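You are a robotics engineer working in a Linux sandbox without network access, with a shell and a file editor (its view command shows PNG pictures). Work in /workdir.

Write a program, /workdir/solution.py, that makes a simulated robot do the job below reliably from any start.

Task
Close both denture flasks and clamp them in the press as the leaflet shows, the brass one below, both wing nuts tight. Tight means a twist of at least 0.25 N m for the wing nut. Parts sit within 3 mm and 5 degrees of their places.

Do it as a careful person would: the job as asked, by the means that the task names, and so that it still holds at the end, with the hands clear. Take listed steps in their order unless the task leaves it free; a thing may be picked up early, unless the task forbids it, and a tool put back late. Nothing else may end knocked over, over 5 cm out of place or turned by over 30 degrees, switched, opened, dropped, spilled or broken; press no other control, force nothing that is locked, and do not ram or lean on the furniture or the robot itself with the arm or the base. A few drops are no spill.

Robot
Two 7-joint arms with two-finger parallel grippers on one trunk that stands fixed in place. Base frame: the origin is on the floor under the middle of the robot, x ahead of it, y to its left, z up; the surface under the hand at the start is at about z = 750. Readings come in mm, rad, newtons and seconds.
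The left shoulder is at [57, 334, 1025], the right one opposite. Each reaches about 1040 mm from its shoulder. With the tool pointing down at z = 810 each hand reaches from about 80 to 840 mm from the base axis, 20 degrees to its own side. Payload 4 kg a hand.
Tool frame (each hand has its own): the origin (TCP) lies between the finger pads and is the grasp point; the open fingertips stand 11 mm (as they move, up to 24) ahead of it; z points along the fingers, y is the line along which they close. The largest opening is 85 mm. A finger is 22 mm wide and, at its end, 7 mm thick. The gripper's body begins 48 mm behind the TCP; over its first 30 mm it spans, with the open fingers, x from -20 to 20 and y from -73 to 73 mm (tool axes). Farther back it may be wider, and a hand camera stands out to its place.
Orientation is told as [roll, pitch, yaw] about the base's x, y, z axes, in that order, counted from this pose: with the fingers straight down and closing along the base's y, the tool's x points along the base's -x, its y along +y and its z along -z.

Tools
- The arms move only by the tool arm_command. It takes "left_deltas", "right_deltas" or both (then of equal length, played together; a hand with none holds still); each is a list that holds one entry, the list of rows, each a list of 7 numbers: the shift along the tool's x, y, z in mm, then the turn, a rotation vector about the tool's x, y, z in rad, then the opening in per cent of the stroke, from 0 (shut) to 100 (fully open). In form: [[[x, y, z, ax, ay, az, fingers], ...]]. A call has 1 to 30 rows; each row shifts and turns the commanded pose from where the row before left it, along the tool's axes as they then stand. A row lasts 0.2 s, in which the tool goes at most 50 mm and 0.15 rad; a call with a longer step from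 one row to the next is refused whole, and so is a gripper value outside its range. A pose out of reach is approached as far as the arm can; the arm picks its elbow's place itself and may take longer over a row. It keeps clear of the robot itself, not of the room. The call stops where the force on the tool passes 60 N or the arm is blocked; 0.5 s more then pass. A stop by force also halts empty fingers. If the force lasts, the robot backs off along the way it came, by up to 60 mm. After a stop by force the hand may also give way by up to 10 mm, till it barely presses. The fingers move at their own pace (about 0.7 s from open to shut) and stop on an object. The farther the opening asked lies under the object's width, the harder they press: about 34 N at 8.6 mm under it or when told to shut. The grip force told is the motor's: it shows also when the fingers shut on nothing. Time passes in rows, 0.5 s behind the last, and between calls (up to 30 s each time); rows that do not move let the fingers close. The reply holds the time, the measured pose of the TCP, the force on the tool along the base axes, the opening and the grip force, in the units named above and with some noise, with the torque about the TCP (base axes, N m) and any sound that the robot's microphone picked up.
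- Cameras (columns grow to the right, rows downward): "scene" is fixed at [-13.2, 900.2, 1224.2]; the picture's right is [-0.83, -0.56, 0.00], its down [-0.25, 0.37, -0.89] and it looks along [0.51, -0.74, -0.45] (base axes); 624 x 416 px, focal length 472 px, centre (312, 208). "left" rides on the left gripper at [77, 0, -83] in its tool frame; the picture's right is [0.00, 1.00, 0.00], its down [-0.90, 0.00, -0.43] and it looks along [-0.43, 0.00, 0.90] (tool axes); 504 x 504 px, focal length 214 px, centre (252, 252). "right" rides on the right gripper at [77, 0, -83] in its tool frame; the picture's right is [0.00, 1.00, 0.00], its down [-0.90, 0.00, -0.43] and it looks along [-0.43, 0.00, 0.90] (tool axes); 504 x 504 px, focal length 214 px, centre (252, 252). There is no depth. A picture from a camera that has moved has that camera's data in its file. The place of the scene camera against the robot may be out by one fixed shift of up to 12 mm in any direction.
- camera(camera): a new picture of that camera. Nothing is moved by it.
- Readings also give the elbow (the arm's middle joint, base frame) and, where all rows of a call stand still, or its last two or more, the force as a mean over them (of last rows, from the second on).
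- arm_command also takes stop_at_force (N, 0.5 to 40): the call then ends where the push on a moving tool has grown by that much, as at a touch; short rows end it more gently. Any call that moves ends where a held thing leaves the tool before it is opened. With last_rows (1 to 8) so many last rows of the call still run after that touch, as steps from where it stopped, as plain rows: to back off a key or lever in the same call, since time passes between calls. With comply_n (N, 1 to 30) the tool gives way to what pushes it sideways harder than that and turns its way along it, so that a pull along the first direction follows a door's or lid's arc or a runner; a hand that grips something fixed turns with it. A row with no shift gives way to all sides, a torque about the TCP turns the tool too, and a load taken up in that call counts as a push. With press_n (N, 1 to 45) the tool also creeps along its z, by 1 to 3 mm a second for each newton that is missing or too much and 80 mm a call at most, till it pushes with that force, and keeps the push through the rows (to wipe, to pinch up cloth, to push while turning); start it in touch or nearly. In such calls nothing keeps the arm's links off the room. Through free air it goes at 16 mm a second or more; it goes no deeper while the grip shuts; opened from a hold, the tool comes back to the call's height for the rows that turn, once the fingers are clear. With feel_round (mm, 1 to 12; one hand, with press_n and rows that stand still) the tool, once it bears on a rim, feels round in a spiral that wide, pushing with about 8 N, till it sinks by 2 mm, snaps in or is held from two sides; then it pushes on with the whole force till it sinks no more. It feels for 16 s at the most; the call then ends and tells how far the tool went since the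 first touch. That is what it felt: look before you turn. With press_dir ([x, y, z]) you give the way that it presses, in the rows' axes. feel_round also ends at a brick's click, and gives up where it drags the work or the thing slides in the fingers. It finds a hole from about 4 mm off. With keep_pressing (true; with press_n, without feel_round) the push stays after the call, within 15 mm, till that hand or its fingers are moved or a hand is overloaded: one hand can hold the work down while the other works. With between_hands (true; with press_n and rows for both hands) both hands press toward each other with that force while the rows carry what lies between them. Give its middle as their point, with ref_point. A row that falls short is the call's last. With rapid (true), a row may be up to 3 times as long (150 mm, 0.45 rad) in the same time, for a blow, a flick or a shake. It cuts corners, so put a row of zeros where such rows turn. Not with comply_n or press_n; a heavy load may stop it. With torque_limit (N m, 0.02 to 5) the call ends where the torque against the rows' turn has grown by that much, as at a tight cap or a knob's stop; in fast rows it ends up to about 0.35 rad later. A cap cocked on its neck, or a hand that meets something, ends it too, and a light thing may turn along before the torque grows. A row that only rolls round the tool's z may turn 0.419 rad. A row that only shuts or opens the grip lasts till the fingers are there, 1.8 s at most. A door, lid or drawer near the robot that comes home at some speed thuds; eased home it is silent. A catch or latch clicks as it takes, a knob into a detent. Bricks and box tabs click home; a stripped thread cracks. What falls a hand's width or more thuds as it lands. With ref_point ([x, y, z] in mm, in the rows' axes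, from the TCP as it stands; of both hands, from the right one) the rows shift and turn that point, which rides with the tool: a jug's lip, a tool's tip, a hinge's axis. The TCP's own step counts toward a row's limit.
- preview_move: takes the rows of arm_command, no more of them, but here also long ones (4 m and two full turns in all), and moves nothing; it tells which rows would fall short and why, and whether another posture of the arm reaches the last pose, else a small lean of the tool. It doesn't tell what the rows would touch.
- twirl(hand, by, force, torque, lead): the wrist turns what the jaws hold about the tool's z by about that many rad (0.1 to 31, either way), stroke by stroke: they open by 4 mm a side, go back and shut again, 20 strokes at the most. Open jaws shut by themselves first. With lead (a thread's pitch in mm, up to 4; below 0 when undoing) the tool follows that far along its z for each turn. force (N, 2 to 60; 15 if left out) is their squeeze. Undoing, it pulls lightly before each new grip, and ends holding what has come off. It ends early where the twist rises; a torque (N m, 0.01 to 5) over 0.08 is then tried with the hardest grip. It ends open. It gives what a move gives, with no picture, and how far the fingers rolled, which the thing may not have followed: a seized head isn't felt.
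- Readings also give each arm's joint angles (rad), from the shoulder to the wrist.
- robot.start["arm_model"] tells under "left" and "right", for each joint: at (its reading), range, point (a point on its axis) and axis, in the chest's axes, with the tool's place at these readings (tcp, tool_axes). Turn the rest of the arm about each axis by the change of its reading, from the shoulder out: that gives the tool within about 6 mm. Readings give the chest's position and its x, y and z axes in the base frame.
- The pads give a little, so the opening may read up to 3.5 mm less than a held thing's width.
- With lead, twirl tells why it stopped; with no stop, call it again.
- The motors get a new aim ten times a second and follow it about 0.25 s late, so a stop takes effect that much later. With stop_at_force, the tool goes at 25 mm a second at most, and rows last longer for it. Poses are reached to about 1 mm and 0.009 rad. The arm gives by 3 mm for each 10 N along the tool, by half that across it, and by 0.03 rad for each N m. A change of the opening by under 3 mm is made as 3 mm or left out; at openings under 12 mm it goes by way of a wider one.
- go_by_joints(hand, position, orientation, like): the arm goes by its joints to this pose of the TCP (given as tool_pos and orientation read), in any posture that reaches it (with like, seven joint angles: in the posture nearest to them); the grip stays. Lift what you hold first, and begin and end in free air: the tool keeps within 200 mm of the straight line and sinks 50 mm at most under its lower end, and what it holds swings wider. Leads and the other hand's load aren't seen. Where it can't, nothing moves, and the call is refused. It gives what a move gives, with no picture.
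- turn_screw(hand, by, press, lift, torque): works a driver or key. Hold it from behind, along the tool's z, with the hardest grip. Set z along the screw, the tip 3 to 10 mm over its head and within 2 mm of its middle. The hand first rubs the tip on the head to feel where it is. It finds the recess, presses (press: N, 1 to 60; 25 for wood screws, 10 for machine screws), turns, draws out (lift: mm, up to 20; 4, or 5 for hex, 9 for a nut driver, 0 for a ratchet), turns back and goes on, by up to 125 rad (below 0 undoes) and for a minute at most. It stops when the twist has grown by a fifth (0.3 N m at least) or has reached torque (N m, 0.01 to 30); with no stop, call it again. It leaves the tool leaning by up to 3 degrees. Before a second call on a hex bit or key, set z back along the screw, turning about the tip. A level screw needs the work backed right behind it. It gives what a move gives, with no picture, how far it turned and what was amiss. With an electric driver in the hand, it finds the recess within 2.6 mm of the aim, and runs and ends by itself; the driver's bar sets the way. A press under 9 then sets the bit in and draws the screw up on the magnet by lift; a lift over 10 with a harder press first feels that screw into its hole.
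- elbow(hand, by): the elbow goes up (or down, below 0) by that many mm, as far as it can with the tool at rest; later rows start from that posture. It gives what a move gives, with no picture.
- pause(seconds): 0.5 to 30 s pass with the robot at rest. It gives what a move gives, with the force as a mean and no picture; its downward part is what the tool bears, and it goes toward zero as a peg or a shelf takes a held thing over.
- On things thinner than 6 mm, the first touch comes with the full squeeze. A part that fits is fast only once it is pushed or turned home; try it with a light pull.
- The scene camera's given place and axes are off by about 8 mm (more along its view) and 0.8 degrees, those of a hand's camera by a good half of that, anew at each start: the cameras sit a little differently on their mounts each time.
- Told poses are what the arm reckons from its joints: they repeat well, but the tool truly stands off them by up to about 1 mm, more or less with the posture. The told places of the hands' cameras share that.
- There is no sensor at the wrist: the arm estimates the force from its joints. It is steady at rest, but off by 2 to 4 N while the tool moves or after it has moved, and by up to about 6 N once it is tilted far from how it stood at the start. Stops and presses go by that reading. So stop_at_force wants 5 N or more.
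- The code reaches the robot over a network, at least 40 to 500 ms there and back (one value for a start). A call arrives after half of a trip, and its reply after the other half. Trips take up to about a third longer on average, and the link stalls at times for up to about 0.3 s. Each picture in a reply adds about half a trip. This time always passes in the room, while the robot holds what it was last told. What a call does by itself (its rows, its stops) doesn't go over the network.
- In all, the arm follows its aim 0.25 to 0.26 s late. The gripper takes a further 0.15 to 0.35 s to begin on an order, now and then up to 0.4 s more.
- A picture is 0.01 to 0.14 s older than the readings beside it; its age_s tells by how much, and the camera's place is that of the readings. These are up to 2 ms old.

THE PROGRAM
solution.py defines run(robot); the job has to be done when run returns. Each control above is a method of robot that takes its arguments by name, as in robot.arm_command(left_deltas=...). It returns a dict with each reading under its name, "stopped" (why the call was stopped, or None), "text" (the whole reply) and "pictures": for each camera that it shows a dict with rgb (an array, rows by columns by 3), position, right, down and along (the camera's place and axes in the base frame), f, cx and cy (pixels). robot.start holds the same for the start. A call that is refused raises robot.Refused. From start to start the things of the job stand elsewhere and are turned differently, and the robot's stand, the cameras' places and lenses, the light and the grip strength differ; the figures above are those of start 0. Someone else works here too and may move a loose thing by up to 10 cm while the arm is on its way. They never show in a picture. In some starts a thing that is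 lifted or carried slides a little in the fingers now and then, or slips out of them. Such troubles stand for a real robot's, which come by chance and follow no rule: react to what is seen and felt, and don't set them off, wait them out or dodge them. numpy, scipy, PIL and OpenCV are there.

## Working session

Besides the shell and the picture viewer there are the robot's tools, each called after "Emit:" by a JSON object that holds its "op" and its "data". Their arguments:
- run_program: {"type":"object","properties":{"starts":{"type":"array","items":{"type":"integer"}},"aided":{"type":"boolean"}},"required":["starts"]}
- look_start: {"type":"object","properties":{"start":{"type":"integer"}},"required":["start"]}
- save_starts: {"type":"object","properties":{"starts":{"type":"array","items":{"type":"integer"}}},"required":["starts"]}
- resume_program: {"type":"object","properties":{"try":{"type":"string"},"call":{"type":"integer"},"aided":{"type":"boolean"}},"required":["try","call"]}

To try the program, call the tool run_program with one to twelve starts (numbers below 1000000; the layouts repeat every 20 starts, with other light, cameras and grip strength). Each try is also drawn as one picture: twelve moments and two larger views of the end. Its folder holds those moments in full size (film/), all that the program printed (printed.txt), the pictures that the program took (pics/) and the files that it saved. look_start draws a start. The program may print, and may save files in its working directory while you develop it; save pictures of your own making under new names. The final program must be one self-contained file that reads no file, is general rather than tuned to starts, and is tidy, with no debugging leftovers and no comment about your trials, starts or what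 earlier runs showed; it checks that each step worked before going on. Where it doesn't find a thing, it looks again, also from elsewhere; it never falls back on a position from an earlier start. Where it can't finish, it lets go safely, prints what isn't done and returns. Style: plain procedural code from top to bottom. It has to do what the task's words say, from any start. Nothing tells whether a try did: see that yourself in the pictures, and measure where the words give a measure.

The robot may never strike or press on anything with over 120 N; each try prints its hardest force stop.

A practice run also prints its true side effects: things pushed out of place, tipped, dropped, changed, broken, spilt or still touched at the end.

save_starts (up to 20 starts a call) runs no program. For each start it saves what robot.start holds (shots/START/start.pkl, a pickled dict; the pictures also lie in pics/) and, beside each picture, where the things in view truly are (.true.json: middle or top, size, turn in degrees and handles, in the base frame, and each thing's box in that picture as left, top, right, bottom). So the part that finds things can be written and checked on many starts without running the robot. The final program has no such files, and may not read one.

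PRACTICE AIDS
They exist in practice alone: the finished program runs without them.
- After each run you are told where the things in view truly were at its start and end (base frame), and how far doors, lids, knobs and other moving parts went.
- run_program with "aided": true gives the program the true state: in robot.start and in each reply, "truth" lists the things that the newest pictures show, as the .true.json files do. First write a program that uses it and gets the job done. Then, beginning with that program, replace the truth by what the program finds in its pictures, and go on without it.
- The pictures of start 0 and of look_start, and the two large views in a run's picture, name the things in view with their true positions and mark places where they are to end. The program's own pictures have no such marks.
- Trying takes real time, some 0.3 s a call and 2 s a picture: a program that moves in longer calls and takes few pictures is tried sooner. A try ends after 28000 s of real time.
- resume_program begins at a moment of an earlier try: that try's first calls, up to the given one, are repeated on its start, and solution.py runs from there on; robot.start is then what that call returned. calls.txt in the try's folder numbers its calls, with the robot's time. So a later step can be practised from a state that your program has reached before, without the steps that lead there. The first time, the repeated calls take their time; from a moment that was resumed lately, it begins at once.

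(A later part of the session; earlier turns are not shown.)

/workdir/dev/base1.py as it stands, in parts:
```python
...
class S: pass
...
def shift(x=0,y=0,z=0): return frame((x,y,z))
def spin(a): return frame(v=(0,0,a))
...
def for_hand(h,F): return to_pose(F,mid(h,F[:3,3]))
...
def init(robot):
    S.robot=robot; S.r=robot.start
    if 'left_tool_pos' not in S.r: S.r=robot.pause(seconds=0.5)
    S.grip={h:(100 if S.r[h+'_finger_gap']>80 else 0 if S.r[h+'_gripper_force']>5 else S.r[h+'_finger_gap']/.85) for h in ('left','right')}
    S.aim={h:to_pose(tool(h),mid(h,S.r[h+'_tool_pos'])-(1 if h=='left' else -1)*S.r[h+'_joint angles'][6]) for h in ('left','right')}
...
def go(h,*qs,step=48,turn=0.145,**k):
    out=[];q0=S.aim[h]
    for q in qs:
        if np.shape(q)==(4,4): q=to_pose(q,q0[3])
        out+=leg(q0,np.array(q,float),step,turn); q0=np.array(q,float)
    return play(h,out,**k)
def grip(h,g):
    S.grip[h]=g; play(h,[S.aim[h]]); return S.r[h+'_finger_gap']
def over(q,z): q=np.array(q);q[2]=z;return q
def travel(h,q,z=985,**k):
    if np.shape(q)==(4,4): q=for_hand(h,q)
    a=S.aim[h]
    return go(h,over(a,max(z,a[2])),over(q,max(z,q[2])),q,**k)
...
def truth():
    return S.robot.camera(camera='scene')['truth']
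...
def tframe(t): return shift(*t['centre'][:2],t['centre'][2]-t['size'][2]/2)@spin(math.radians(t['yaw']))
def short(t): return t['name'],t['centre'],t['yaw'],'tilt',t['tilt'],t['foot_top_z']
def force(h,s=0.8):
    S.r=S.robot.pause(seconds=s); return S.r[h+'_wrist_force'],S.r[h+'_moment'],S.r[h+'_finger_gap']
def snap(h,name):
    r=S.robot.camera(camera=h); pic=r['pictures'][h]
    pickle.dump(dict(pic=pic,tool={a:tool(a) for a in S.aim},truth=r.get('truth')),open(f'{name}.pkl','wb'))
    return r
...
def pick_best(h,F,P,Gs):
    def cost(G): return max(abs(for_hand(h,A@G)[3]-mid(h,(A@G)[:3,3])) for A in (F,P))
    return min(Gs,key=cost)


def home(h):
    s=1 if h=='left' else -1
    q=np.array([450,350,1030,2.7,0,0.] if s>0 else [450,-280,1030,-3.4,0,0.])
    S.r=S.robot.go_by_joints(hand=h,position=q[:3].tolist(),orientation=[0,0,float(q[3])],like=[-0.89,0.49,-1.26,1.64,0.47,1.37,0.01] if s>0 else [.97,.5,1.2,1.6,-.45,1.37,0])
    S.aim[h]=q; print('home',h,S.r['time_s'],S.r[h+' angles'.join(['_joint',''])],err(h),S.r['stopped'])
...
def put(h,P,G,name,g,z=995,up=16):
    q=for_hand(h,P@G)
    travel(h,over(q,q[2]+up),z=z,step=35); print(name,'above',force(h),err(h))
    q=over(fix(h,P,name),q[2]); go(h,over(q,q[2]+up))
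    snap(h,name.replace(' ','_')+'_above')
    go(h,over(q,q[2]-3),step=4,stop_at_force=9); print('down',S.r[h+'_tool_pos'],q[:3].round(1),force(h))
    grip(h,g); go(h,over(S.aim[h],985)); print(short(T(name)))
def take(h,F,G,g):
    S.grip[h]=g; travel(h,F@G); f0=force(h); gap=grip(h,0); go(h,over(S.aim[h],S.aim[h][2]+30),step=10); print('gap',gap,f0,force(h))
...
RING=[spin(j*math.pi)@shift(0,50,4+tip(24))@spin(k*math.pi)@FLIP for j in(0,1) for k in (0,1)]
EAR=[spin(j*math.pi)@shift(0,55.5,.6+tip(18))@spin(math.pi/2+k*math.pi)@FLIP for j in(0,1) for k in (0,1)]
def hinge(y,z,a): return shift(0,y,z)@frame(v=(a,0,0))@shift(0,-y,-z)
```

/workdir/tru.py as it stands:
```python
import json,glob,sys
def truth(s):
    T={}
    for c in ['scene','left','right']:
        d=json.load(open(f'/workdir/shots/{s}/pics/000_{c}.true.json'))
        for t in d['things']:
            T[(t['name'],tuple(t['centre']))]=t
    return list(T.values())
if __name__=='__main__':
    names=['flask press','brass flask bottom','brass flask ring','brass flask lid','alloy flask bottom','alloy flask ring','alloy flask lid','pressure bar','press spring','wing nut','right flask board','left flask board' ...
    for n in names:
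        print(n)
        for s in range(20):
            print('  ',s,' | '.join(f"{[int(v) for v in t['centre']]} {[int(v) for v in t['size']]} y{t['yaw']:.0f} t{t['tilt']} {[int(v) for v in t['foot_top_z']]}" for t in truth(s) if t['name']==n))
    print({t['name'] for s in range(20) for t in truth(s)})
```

View /workdir/view/a.png

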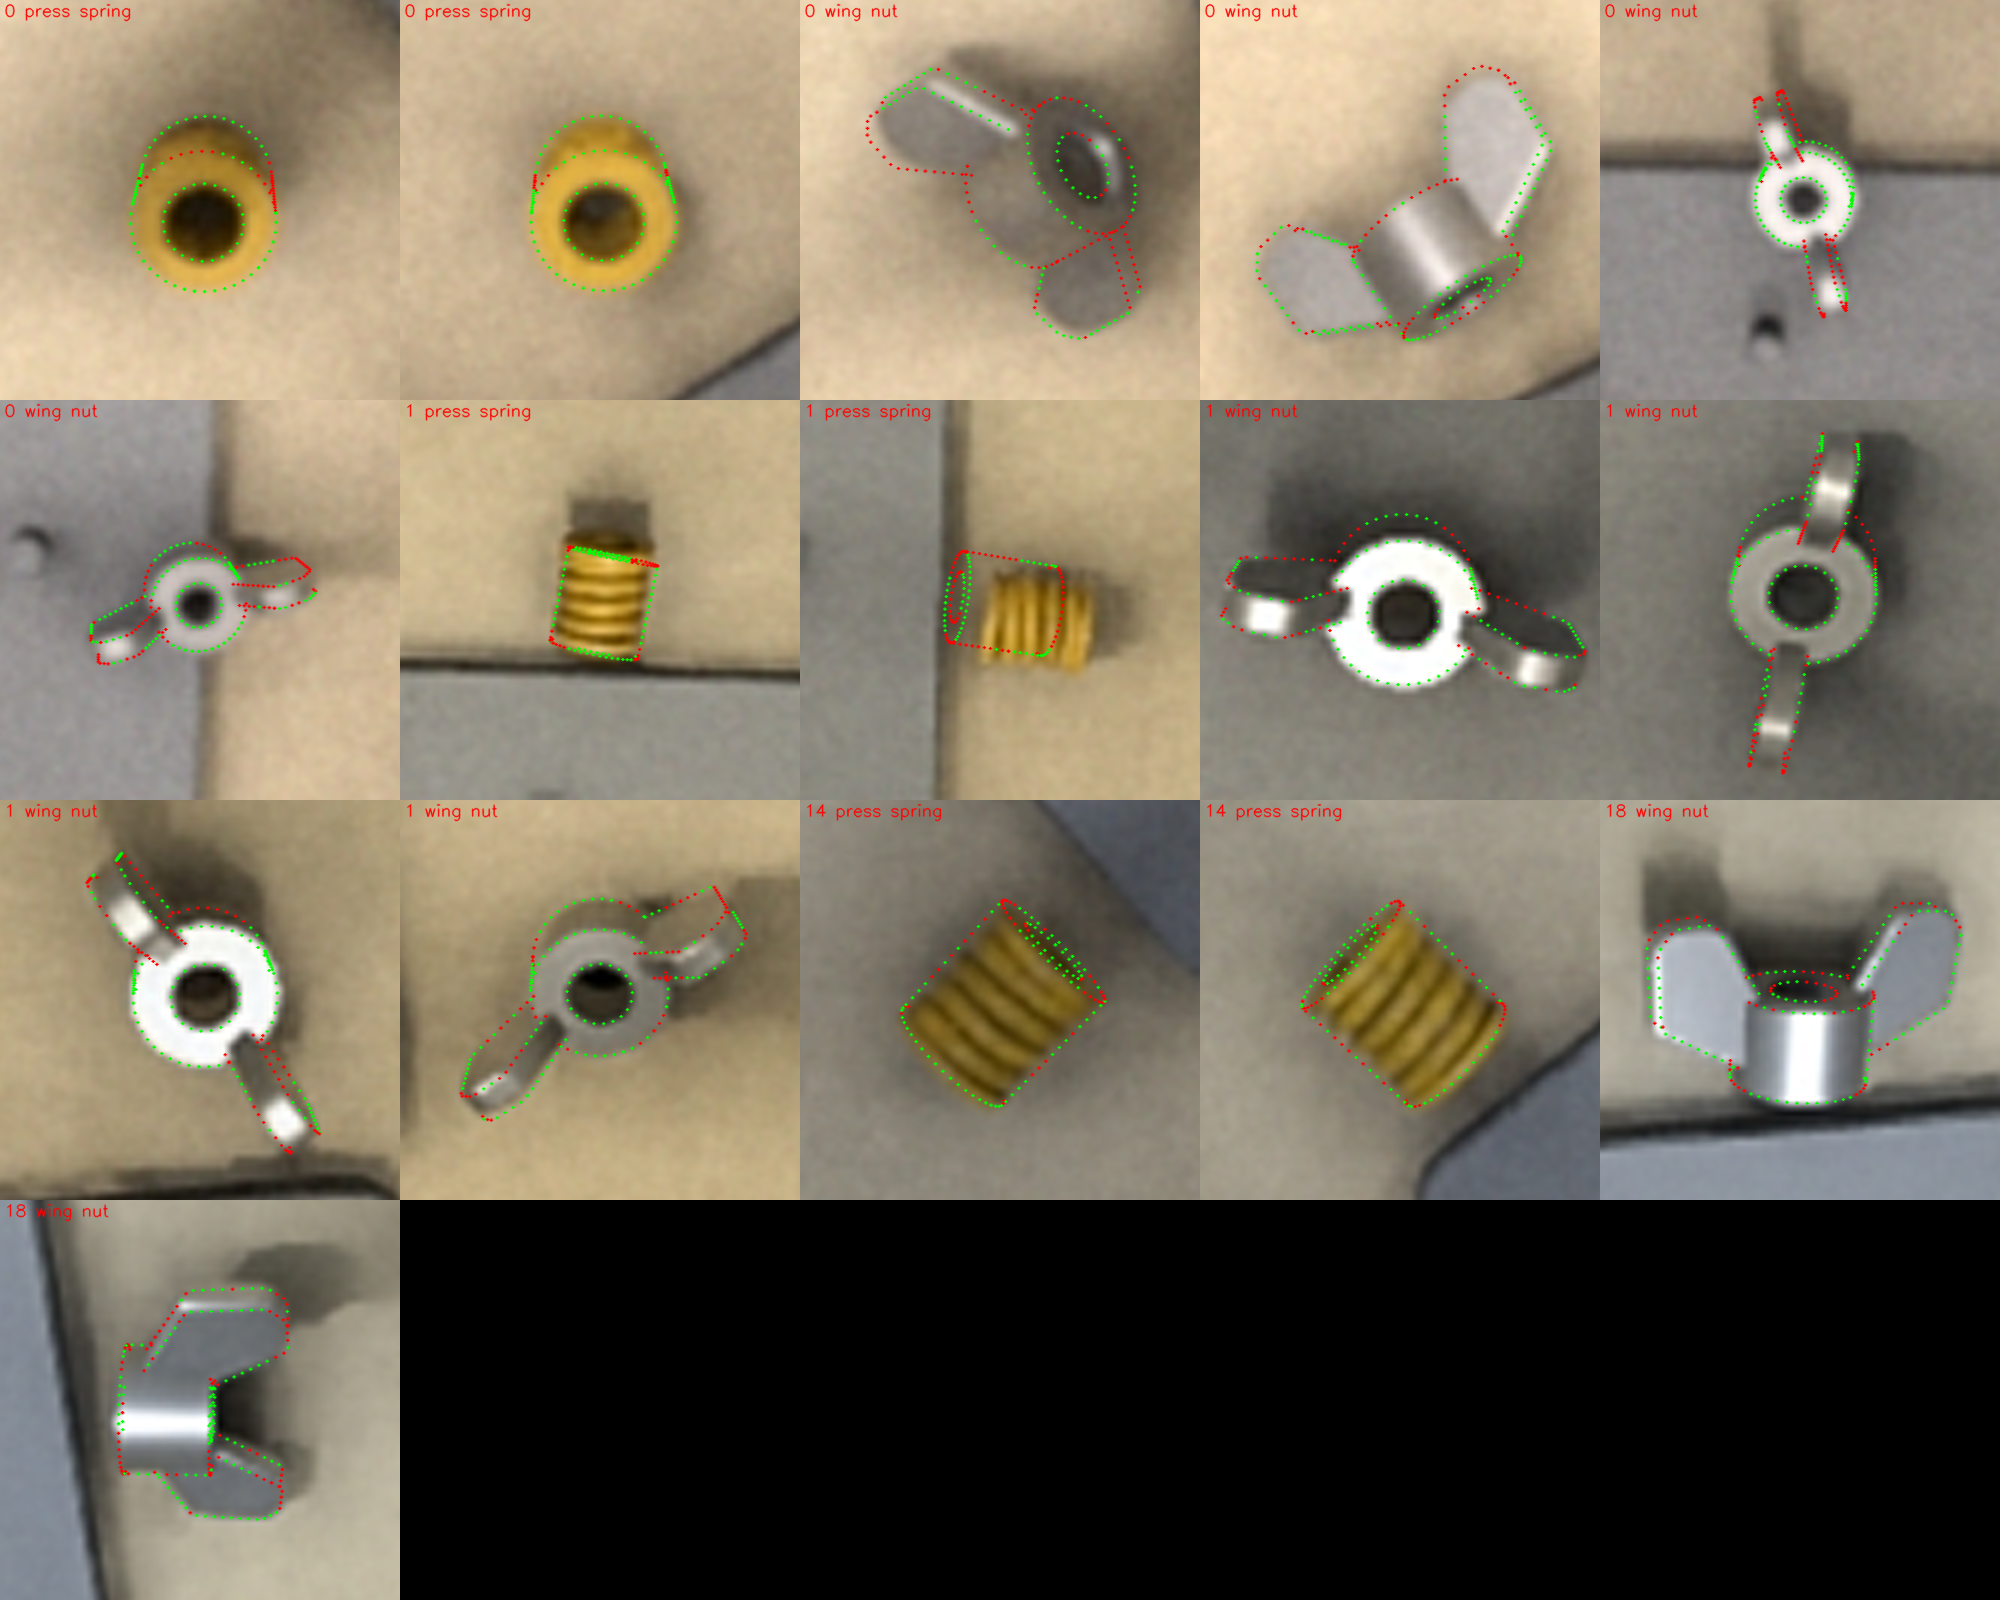

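```bash
cd /workdir; ls runs/015_start6 runs/016_start6 runs/017_start6 | head -70; for r in 015 016 017; do f=$(ls runs/${r}_start6/*.py 2>/dev/null | head -1); echo "== $f"; [ -n "$f" ] && sed -n '/^def run/,$p' $f; done; cat runs/015_start6/printed.txt | tail -22 | cut -c1-220
```

```text
runs/015_start6:
after.pkl
brass_flask_bottom_above.pkl
brass_flask_ring_above.pkl
calls.txt
film
film.png
lid0.pkl
lid15.pkl
lid30.pkl
lid50.pkl
lid_above.pkl
lid_up.pkl
pics
printed.txt
solution.py

runs/016_start6:
alloy_flask_bottom_above.pkl
alloy_flask_lid_above.pkl
alloy_flask_ring_above.pkl
bar_above.pkl
bar_down.pkl
calls.txt
film
film.png
pics
printed.txt
solution.py

runs/017_start6:
calls.txt
film
film.png
nut0.pkl
nut1.pkl
pics
printed.txt
solution.py
spring0.pkl
spring1.pkl
== runs/015_start6/solution.py
def run(robot):
    init(robot); h='left'
    home('right'); home('left')
    P=tframe(T('flask press'))
    n='brass flask bottom'; F=tframe(T(n)); A=P@shift(z=16); G=pick_best(h,F,A,BOT)
    take(h,F,G,90); put(h,A,G,n,90)
    n='brass flask ring'; F=tframe(T(n)); A=P@shift(z=40); G=pick_best(h,F,A,RING)
    take(h,F,G,45); put(h,A,G,n,45)
    n='brass flask lid'; F=tframe(T(n)); A=P@shift(z=68); G=EAR[0]
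    if (F[:3,1]@(F[:3,3]-[60,335,750]))<0: F=F@spin(math.pi)
    S.grip[h]=40; travel(h,F@G); print('gap',grip(h,0))
    up=math.radians(70)
    go(h,*[F@hinge(-62,0,a)@G for a in np.linspace(0,up,12)[1:]])
    print(short(T(n)),S.r['left_joint angles']); snap(h,'lid_up')
    q=for_hand(h,A@shift(0,2.5,0)@hinge(-62,0,up)@G)
    travel(h,over(q,q[2]+25),z=1000,step=35); print(short(T(n)),S.r['left_joint angles'],force(h)); snap(h,'lid_above')
    def down(a):
        lean=min(a,math.radians(25),(up-a)*1.5)
        return A@shift(0,2.5*min(1,a/.8),0)@hinge(-62,0,a)@hinge(53,5,-lean)@G
    go(h,down(up),step=8); print(short(T(n)),force(h))
    for a0,a1 in((70,50),(50,30),(30,15),(15,0)):
        go(h,*[down(math.radians(a)) for a in np.linspace(a0,a1,7)[1:]]); print(a1,short(T(n)),force(h)); snap(h,f'lid{a1}')
    grip(h,40); go(h,over(S.aim[h],985)); print(short(T(n)))
    snap(h,'after')
== runs/016_start6/solution.py
def run(robot):
    init(robot); h='right'
    home('left'); home('right')
    P=tframe(T('flask press'))
    n='alloy flask bottom'; F=tframe(T(n)); A=P@shift(z=78); G=pick_best(h,F,A,BOT)
    def put2(A,G,n,g,up=16):
        q=for_hand(h,A@G); q0=for_hand(h,A@shift(0,-120,30)@G)
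        travel(h,q0,z=q0[2]); go(h,over(q,q0[2]),over(q,q[2]+up))
        print(n,'above',force(h),err(h),S.r['right_joint angles'])
        q=over(fix(h,A,n),q[2]); go(h,over(q,q[2]+up)); snap(h,n.replace(' ','_')+'_above')
        go(h,over(q,q[2]-3),step=4,stop_at_force=9); print('down',S.r[h+'_tool_pos'],q[:3].round(1),force(h))
        grip(h,g); go(h,over(S.aim[h],S.aim[h][2]+50)); q=S.aim[h].copy(); q[0]-=120; go(h,q); print(short(T(n)))
    take(h,F,G,90); put2(A,G,n,90)
    n='alloy flask ring'; F=tframe(T(n)); A=P@shift(z=102)
    if F[0,1]>0: F=F@spin(math.pi)
    F=F@spin(math.pi); G=pick_best(h,F,A,RING[2:])
    take(h,F,G,45); put2(A,G,n,45)
    n='alloy flask lid'; F=tframe(T(n)); A=P@shift(z=130)
    if F[0,1]<0: F=F@spin(math.pi)
    G=EAR[3]
    take(h,F,G,40); put2(A,G,n,40)
    n='pressure bar'; F=tframe(T(n))@spin(math.pi); A=P@shift(z=140); G=pick_best(h,F,A,[shift(20,0,1+tip(40))@spin(k*math.pi)@FLIP for k in (0,1)])
    take(h,F,G,65)
    q=for_hand(h,A@G); travel(h,over(q,q[2]+54),z=q[2]+54); print(force(h),err(h))
    q=over(fix(h,A,n),q[2]); go(h,over(q,q[2]+54)); snap(h,'bar_above')
    go(h,over(q,q[2]-3),step=4,stop_at_force=9); print('down',S.r[h+'_tool_pos'],q[:3].round(1),force(h)); snap(h,'bar_down'); print(short(T(n)))
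== runs/017_start6/solution.py
def run(robot):
    init(robot); h='right'
    grip(h,65); go(h,over(S.aim[h],975)); q=S.aim[h].copy(); q[:2]=450,-200; go(h,q)
    home('right'); h='left'
    P=tframe(T('flask press'))
    for k,p in enumerate([(354,192,761),(469,109,761)]):
        n='press spring'; F=shift(p[0],p[1],750); A=P@shift(64-128*k,0,152); G=shift(z=8+tip(21))@spin(math.pi)@FLIP
        take(h,F,G,55)
        q=for_hand(h,shift(*A[:3,3])@G); travel(h,over(q,q[2]+40),z=q[2]+45); print(force(h),err(h)); snap(h,f'spring{k}')
        t=near(n,A[:3,3]+[0,0,50]); q[:2]=tool(h)[:2,3]+A[:2,3]-t['centre'][:2]; print(short(t),A[:3,3]); go(h,over(q,q[2]+40))
        go(h,over(q,q[2]-3),step=4,stop_at_force=9); print('down',S.r[h+'_tool_pos'],q[:3].round(1),force(h)); print(short(near(n,A[:3,3])))
        grip(h,55); go(h,over(S.aim[h],985)); print(short(near(n,A[:3,3])))
    n='wing nut'; F=tframe(near(n,(340,289,771))); A=P@shift(-64,0,186); G=pick_best(h,F,A,[shift(z=5+tip(21))@spin(k*math.pi)@FLIP for k in (0,1)])
    take(h,F,G,55)
    q=for_hand(h,A@G); q[3]=math.pi*1.25; travel(h,over(q,q[2]+6),z=q[2]+15); print(force(h),err(h)); snap(h,f'nut0')
    t=near(n,A[:3,3]+[0,0,20]); q[:2]=tool(h)[:2,3]+A[:2,3]-t['centre'][:2]; print(short(t),A[:3,3]); go(h,over(q,q[2]+6))
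    go(h,over(q,q[2]-8),step=3,stop_at_force=7); print('down',S.r[h+'_tool_pos'],q[:3].round(1),force(h)); print(short(near(n,A[:3,3])))
    snap(h,'nut1')
home right 6.4 [-0.569, 0.403, -0.984, 1.55, 0.342, 1.398, 0.696] [ 9.20e+00  6.13e+01  1.43e+01  7.00e-01 -1.20e-02  2.30e-02] stopped (right hand): the arm was blocked (upper arm on something outside); the commanded po
home left 15.3 [-0.874, 0.457, -1.21, 1.637, 0.436, 1.354, 0.042] [-0.3    0.1    0.4    0.002  0.001  0.002] None
gap 60.8 ([0.2, 0.9, -0.2], [0.06, 0.02, 0.13], 76.4) ([-0.2, 0.5, -5.1], [0.06, -0.08, 0.02], 60.8)
brass flask bottom above ([-0.3, 0.4, -4.0], [0.06, 0.04, 0.18], 60.8) [-1.     0.1   -0.078 -0.002 -0.003 -0.003]
fix ('brass flask bottom', [579.0, 101.0, 801.0], -97.0, 'tilt', 0, [781.0, 822.0]) 0.0
down [584.1, 108.8, 810.4] [584.  109.1 809.9] ([-1.6, 1.9, 4.4], [0.05, 0.12, 0.15], 60.8)
('brass flask bottom', [582.0, 105.0, 786.0], -97.0, 'tilt', 0, [766.0, 807.0])
gap 23.7 ([0.5, 0.3, 1.1], [-0.08, 0.08, 0.14], 38.0) ([-0.8, 1.2, -3.2], [-0.23, -0.12, 0.09], 23.7)
brass flask ring above ([0.7, 1.6, -2.3], [-0.07, 0.0, 0.07], 23.7) [-0.527  0.093 -0.172  0.003 -0.002  0.002]
fix ('brass flask ring', [581.0, 105.0, 823.0], -97.0, 'tilt', 0, [805.0, 840.0]) 0.0
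down [632.8, 98.7, 818.7] [632.1  99.  818.1] ([-1.8, 2.0, 3.5], [0.1, -0.3, 0.2], 23.7)
('brass flask ring', [582.0, 105.0, 807.0], -97.0, 'tilt', 0, [790.0, 824.0])
gap 17.9
('brass flask lid', [551.0, 269.0, 820.0], 144.0, 'tilt', 69, [759.0, 881.0]) [0.309, 1.058, -0.653, 1.88, 1.599, 1.778, 0.295]
('brass flask lid', [534.0, 110.0, 904.0], 83.0, 'tilt', 69, [843.0, 965.0]) [0.182, 0.763, -0.833, 2.424, 2.339, 1.496, 0.492] ([-1.6, 0.7, -1.1], [0.17, 0.55, -0.23], 17.9)
('brass flask lid', [535.0, 110.0, 880.0], 83.0, 'tilt', 69, [819.0, 941.0]) ([-0.3, 0.7, -0.2], [0.01, 0.69, -0.22], 17.9)
50 ('brass flask lid', [543.0, 109.0, 891.0], 83.0, 'tilt', 24, [858.0, 924.0]) ([-1.9, 0.5, -2.6], [-0.16, -0.34, -0.17], 17.9)
30 ('brass flask lid', [566.0, 106.0, 879.0], 83.0, 'tilt', 4, [866.0, 892.0]) ([-0.2, 1.4, -2.3], [-0.1, 0.03, 0.05], 17.9)
15 ('brass flask lid', [578.0, 104.0, 857.0], 83.0, 'tilt', 1, [848.0, 865.0]) ([-0.5, 0.5, -1.5], [-0.04, -0.07, 0.03], 17.9)
0 ('brass flask lid', [582.0, 104.0, 827.0], 83.0, 'tilt', 1, [818.0, 836.0]) ([-0.5, 0.8, -2.1], [-0.05, -0.04, 0.23], 17.9)
('brass flask lid', [583.0, 104.0, 826.0], 83.0, 'tilt', 0, [818.0, 834.0])
```

```bash
cd /workdir; ls runs; for r in runs/*_start7; do echo "=== $r"; sed -n '/^def run/,$p' $r/solution.py | grep -n -i "lid" | cut -c1-200 | head -6; grep -i -E "lid|STOP" $r/printed.txt | cut -c1-210 | head -14; done
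```

```text
002_start1
003_start0
004_start0
005_start0
006_start0
007_start0
008_start1
008_start2
008_start3
008_start4
008_start5
008_start6
008_start7
008_start8
009_start7
010_start7
011_start7
012_start7
013_start6
014_start6
015_start6
016_start6
017_start6
018_start6
019_start6
020_start6
021_start0
021_start1
021_start14
021_start18
022_start0
=== runs/008_start7
=== runs/009_start7
22:    # lid
23:    n='brass flask lid'; t=T(n); c=np.array(t['centre']); a=math.radians(t['yaw']+90)
33:    path(h,[at(x) for x in range(4,69,4)]); print(force(h),short(T(n))); snap(h,'lid1')
34:    move(h,*at(68,40),step=10); print(force(h),short(T(n))); snap(h,'lid2')
35:    move(h,*at(68,150)); move(h,*at(68,40)); print(force(h),short(T(n))); snap(h,'lid3')
38:    snap(h,'lid4')
=== runs/010_start7
=== runs/011_start7
{'stopped': None, 'text': 'left hand would fall short: row 1 (row 1: joint 4 at its end (1 is at the shoulder); short by 201.0 mm and 0.0 rad; no clear posture reaches the last pose from here)', 'left hand woul
=== runs/012_start7
STOP stopped in row 4 (left hand): the held thing left the tool; the commanded pose is now the measured one
```

```bash
cd /workdir; sed -n '/^def run/,$p' runs/009_start7/solution.py | cut -c1-220; cut -c1-230 runs/009_start7/printed.txt; echo; sed -n '/^def run/,$p' runs/007_start0/solution.py | cut -c1-200 | head -40; cut -c1-200 runs/007_start0/printed.txt | head -30
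```

```text
def run(robot):
    init(robot)
    h='left'
    move('right',[400,-300,1100],down(0))
    # friction on a post
    t=T('flask press'); a=math.radians(t['yaw']); q=np.array(t['centre'][:2])-64*np.array([math.cos(a),math.sin(a)])
    turn_to(h,math.pi); S.grip[h]=40
    move(h,[*q,1020],down(math.pi));move(h,[*q,915],down(math.pi)); grip(h,0); print(force(h))
    send(h,[[0,0,2,0,0,0,0]]*8); print(force(h))
    grip(h,50); move(h,[*q,1020],down(math.pi))
    # ring pinch
    n='brass flask ring'; t=T(n); c=np.array(t['centre']); 
    for tag,off,r,gap,op in (('ear',0,50,24,45),('wall',0.55,41,7,25)):
        a=math.radians(t['yaw']+90)+off; u=np.array([math.cos(a),math.sin(a),0])
        yaw=(a+math.pi/2)%math.pi
        turn_to(h,yaw); S.grip[h]=op; R=down(yaw)
        p=np.array([c[0],c[1],758+4+tip(gap)])+u*r
        move(h,p+[0,0,70],R);move(h,p,R);f0=force(h); grip(h,0); f1=force(h)
        move(h,p+[0,0,40],R,step=8); f2=force(h); print(tag,f0,f1,f2,short(T(n)))
        move(h,p+[0,0,140],R); move(h,p+[0,0,40],R);print(short(T(n))); snap(h,'ring'+tag)
        move(h,p+[0,0,1],R,step=8,stop_at_force=12); grip(h,op); move(h,p+[0,0,120],R)
    # lid
    n='brass flask lid'; t=T(n); c=np.array(t['centre']); a=math.radians(t['yaw']+90)
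    if math.cos(a)>0: a+=math.pi
    u=np.array([math.cos(a),math.sin(a),0]); yaw=(a+math.pi+1)%(2*math.pi)-1
    turn_to(h,yaw); R=down(yaw); S.grip[h]=40
    p=np.array([c[0],c[1],758.4+tip(18)])-55.5*u
    move(h,p+[0,0,70],R);move(h,p+[0,0,5],R);move(h,p,R);move(h,p,R); print(pose(h)[0]-p); grip(h,0)
    toe=np.array([c[0],c[1],758])+62*u
    ax=np.cross(u,[0,0,-1.0])
    def at(th,dz=0):
        Q=Rot.from_rotvec(ax*math.radians(th)).as_matrix(); return toe+Q@(p-toe)+[0,0,dz],Q@R
    path(h,[at(x) for x in range(4,69,4)]); print(force(h),short(T(n))); snap(h,'lid1')
    move(h,*at(68,40),step=10); print(force(h),short(T(n))); snap(h,'lid2')
    move(h,*at(68,150)); move(h,*at(68,40)); print(force(h),short(T(n))); snap(h,'lid3')
    for th in (60,52,44,36):
        move(h,*at(th,40)); print(th,short(T(n)))
    snap(h,'lid4')
([0.4, 1.4, -2.1], [0.68, 0.17, 0.23], 9.5, 19.1)
([-1.4, 3.4, 9.6], [0.58, -0.13, 0.09], 9.9, 20.3)
ear ([2.3, -0.8, 0.0], [0.29, 0.4, 0.16], 38.8, 0.1) ([0.7, -0.3, 1.4], [0.2, 0.18, -0.04], 24.1, 19.7) ([-2.0, 0.7, -5.4], [-0.02, -0.08, -0.12], 24.1, 19.3) ([534.0, 544.0, 814.0], 102.0, 'tilt', 1, [796.0, 832.0])
([534.0, 545.0, 814.0], 102.0, 'tilt', 0, [796.0, 831.0])
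wall ([0.5, -1.2, -0.5], [0.18, 0.12, -0.03], 21.8, 0.3) ([1.3, -2.2, -0.5], [0.33, 0.25, 0.11], 5.1, 18.6) ([1.7, -2.0, -5.1], [0.57, 0.4, -0.16], 5.1, 18.9) ([533.0, 545.0, 814.0], 104.0, 'tilt', 1, [796.0, 832.0])
([534.0, 545.0, 815.0], 104.0, 'tilt', 1, [797.0, 833.0])
[ 0.09926622  0.67572919 -0.22464486]
([-0.4, -0.7, -1.2], [0.34, -0.04, -0.06], 18.0, 19.4) ([492.0, 324.0, 818.0], 143.0, 'tilt', 66, [758.0, 878.0])
([-1.0, -0.7, -4.6], [0.52, -0.06, -0.35], 18.0, 19.7) ([492.0, 323.0, 858.0], 143.0, 'tilt', 66, [798.0, 918.0])
([-0.5, 0.3, -4.7], [0.31, -0.15, -0.21], 18.0, 20.4) ([493.0, 323.0, 858.0], 143.0, 'tilt', 66, [798.0, 919.0])
60 ([500.0, 332.0, 853.0], 143.0, 'tilt', 62, [794.0, 912.0])
52 ([507.0, 342.0, 845.0], 143.0, 'tilt', 61, [787.0, 903.0])
44 ([513.0, 350.0, 835.0], 143.0, 'tilt', 59, [778.0, 892.0])
36 ([519.0, 357.0, 825.0], 143.0, 'tilt', 56, [769.0, 881.0])

def run(robot):
    init(robot)
    h='left'
    move('right',[400,-300,1100],down(0))
    n='brass flask lid'
    for f in (0.8,0.62,0.45):
        trial(h,n,55.5,0,18,40,tag=f'ear{f}',turn=math.pi,shut=(18-8.6*f)/.85)
    for f in (0.8,0.62,0.45):
        trial(h,n,23.5,0,85,100,tag=f'chord{f}',turn=0.6+math.pi,shut=(83.5-8.6*f)/.85)
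    trial(h,n,23.5,0,85,100,tag=f'chordx',turn=math.pi/2+math.pi,shut=0)
    trial(h,n,23.5,0,85,100,tag=f'chordy',turn=math.pi,shut=0)
    n='brass flask bottom'
    trial(h,n,11,0,55,85,clear=25,tag='t11')
    trial(h,n,14,0,55,85,clear=25,tag='t14')
    trial(h,n,0,0,55,85,clear=25,tag='td',turn=0.8)
    trial(h,n,0,0,55,85,clear=25,tag='td2',turn=1.1)
    trial(h,n,0,24,10,30,clear=25,tag='tf',turn=math.pi/2)
    trial(h,n,23,0,85,100,tag='cx',turn=math.pi/2)
    trial(h,n,23,0,85,100,tag='cy',turn=0)
ear0.8 brass flask lid r 55.5 e [ 0.  -0.3 -0.4] gap/F (17.9, 24.0) (17.9, 23.8) w -2.8 tilt 15 14 [758.0, 807.0] [758.0, 805.0]
ear0.62 brass flask lid r 55.5 e [0.9 0.3 1. ] gap/F (17.9, 20.6) (17.9, 20.3) w -3.7 tilt 14 14 [758.0, 805.0] [758.0, 804.0]
ear0.45 brass flask lid r 55.5 e [0.  0.  0.2] gap/F (17.9, 13.4) (17.9, 13.9) w -3.2 tilt 15 14 [758.0, 806.0] [758.0, 803.0]
STOP stopped in row 3 (left hand): the held thing left the tool; the commanded pose is now the measured one
chord0.8 brass flask lid r 23.5 e [-0.  -0.6  0.9] gap/F (82.4, 19.1) (80.8, 14.2) w -2.7 tilt 23 0 [750.0, 825.0] [758.0, 774.0]
STOP stopped in row 4 (left hand): the force on the tool changed by as much as was asked; the commanded pose now lies on the row's line, as far along as the tool got
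STOP stopped in row 1 (left hand): the held thing left the tool; the commanded pose is now the measured one
chord0.62 brass flask lid r 23.5 e [-0.3 -0.1  0.3] gap/F (82.9, 14.3) (78.4, 0.0) w -0.7 tilt 0 0 [758.0, 774.0] [758.0, 774.0]
STOP stopped in row 4 (left hand): the force on the tool changed by as much as was asked; the commanded pose now lies on the row's line, as far along as the tool got
STOP stopped in row 4 (left hand): the held thing left the tool; the commanded pose is now the measured one
chord0.45 brass flask lid r 23.5 e [ 0.2 -0.2  0. ] gap/F (83.2, 10.1) (80.0, 0.0) w -0.4 tilt 0 0 [758.0, 774.0] [758.0, 774.0]
chordx brass flask lid r 23.5 e [ 0.6 -0.7  0.6] gap/F (83.2, 33.3) (83.2, 33.0) w -4.5 tilt 0 0 [787.0, 803.0] [786.0, 803.0]
chordy brass flask lid r 23.5 e [ 1.  -0.4 -0.2] gap/F (83.2, 33.6) (83.2, 32.5) w -3.5 tilt 0 0 [786.0, 803.0] [787.0, 804.0]
STOP stopped in row 4 (left hand): the held thing left the tool; the commanded pose is now the measured one
t11 brass flask bottom r 11 e [0.5 0.1 0.1] gap/F (52.8, 34.0) (0.0, 23.2) w -0.3 tilt 0 0 [758.0, 798.0] [758.0, 798.0]
STOP stopped in row 3 (left hand): the force on the tool changed by as much as was asked; the commanded pose now lies on the row's line, as far along as the tool got
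STOP stopped in row 4 (left hand): the held thing left the tool; the commanded pose is now the measured one
t14 brass flask bottom r 14 e [-0.8 -0.7 -0.3] gap/F (50.4, 33.6) (0.0, 24.5) w 0.0 tilt 0 0 [758.0, 798.0] [758.0, 798.0]
STOP stopped in row 3 (left hand): the force on the tool changed by as much as was asked; the commanded pose now lies on the row's line, as far along as the tool got
td brass flask bottom r 0 e [ 0.5  0.3 -0.4] gap/F (59.5, 34.0) (59.5, 34.2) w -5.5 tilt 1 1 [786.0, 828.0] [787.0, 828.0]
STOP stopped in row 4 (left hand): the held thing left the tool; the commanded pose is now the measured one
td2 brass flask bottom r 0 e [ 0.6 -0.3  0.3] gap/F (19.2, 33.9) (0.0, 27.0) w -0.3 tilt 0 0 [758.0, 798.0] [758.0, 798.0]
STOP stopped in row 3 (left hand): the force on the tool changed by as much as was asked; the commanded pose now lies on the row's line, as far along as the tool got
STOP stopped in row 4 (left hand): the held thing left the tool; the commanded pose is now the measured one
tf brass flask bottom r 0 e [ 1.2 -0.1  2.6] gap/F (19.5, 33.5) (0.0, 27.6) w -11.0 tilt 0 0 [758.0, 798.0] [758.0, 798.0]
STOP stopped in row 4 (left hand): the force on the tool changed by as much as was asked; the commanded pose now lies on the row's line, as far along as the tool got
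cx brass flask bottom r 23 e [ 0.8 -0.2 -0.5] gap/F (83.2, 33.5) (83.2, 33.3) w -6.1 tilt 0 0 [787.0, 827.0] [787.0, 828.0]
cy brass flask bottom r 23 e [ 0.1 -0.2  0.3] gap/F (83.2, 34.4) (83.2, 34.0) w -5.3 tilt 0 0 [787.0, 828.0] [786.0, 828.0]
```

```bash
cd /workdir; python3 - <<'E'
from tru import truth
for s in range(20):
    T=truth(s); g=lambda n:[t for t in T if t['name']==n][0]
    print(s,[( [int(v) for v in g(n)['centre'][:2]],g(n)['tilt']) for n in('flask press','brass flask ring','brass flask lid')])
E
cat dev/base1.py > solution.py; cat >> solution.py <<'E'
def run(robot):
    init(robot); h='left'
    home('right'); home('left')
    P=tframe(T('flask press'))
    n='brass flask ring'; F=tframe(T(n)); A=P@shift(z=16); G=pick_best(h,F,A,RING)
    take(h,F,G,45); put(h,A,G,n,45)
    n='brass flask lid'; F=tframe(T(n)); A=P@shift(z=44)@spin(math.pi); G=EAR[0]
    if (F[:3,1]@(F[:3,3]-[60,335,750]))>0: F=F@spin(math.pi)
    G=pick_best(h,F,A,EAR[:2])
    S.grip[h]=40; travel(h,F@G); print('gap',grip(h,0),S.r['left_gripper_force'])
    def arc(B,a): return B@hinge(-62,0,a)@hinge(55.5,5,-a)@G
    go(h,*[arc(F,a) for a in np.linspace(0,math.radians(65),12)[1:]])
    print(short(T(n))); 
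    go(h,over(S.aim[h],1000),step=20); print(short(T(n)),force(h)); snap(h,'lid_up')
    q=for_hand(h,arc(A,math.radians(60)))
    travel(h,over(q,q[2]+25),z=1050,step=35); t=T(n); print(short(t),force(h)); snap(h,'lid_above')
    up=math.radians(t['tilt'])
    def down(a): return arc(A@shift(0,2.5*min(1,a/.8),0),a)
    go(h,over(for_hand(h,down(up)),S.aim[h][2]),down(up),step=8); print(short(T(n)),force(h))
    for k in range(4):
        go(h,*[down(up*(1-(k+j/5)/4)) for j in range(1,6)]); print(round(t['tilt']*(3-k)/4),short(T(n)),force(h))
    grip(h,40); go(h,over(S.aim[h],985)); print(short(T(n)),P[:3,3])
E
```

```text
0 [([455, 115], 0), ([574, 505], 7), ([461, 314], 0)]
1 [([516, 96], 0), ([522, 508], 0), ([528, 271], 0)]
2 [([588, 64], 0), ([571, 419], 0), ([570, 278], 0)]
3 [([443, 113], 0), ([589, 470], 7), ([499, 320], 0)]
4 [([464, 102], 0), ([579, 486], 6), ([472, 292], 0)]
5 [([633, 61], 0), ([668, 506], 7), ([617, 235], 0)]
6 [([582, 105], 0), ([599, 493], 0), ([580, 309], 0)]
7 [([475, 129], 0), ([534, 544], 0), ([522, 361], 0)]
8 [([495, 111], 0), ([499, 411], 0), ([487, 273], 0)]
9 [([493, -24], 0), ([587, 354], 7), ([570, 192], 0)]
10 [([482, 51], 0), ([514, 450], 6), ([476, 252], 0)]
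11 [([442, 113], 0), ([525, 519], 0), ([481, 310], 0)]
12 [([492, 59], 0), ([601, 434], 0), ([529, 299], 0)]
13 [([591, 84], 0), ([657, 557], 7), ([589, 274], 0)]
14 [([583, 55], 0), ([682, 408], 6), ([580, 241], 0)]
15 [([585, 22], 0), ([638, 337], 0), ([603, 205], 0)]
16 [([489, 108], 0), ([518, 485], 0), ([455, 322], 0)]
17 [([458, 117], 0), ([587, 490], 5), ([282, 180], 0)]
18 [([477, 52], 0), ([467, 461], 0), ([479, 260], 0)]
19 [([591, 62], 0), ([616, 535], 5), ([430, 127], 0)]
```

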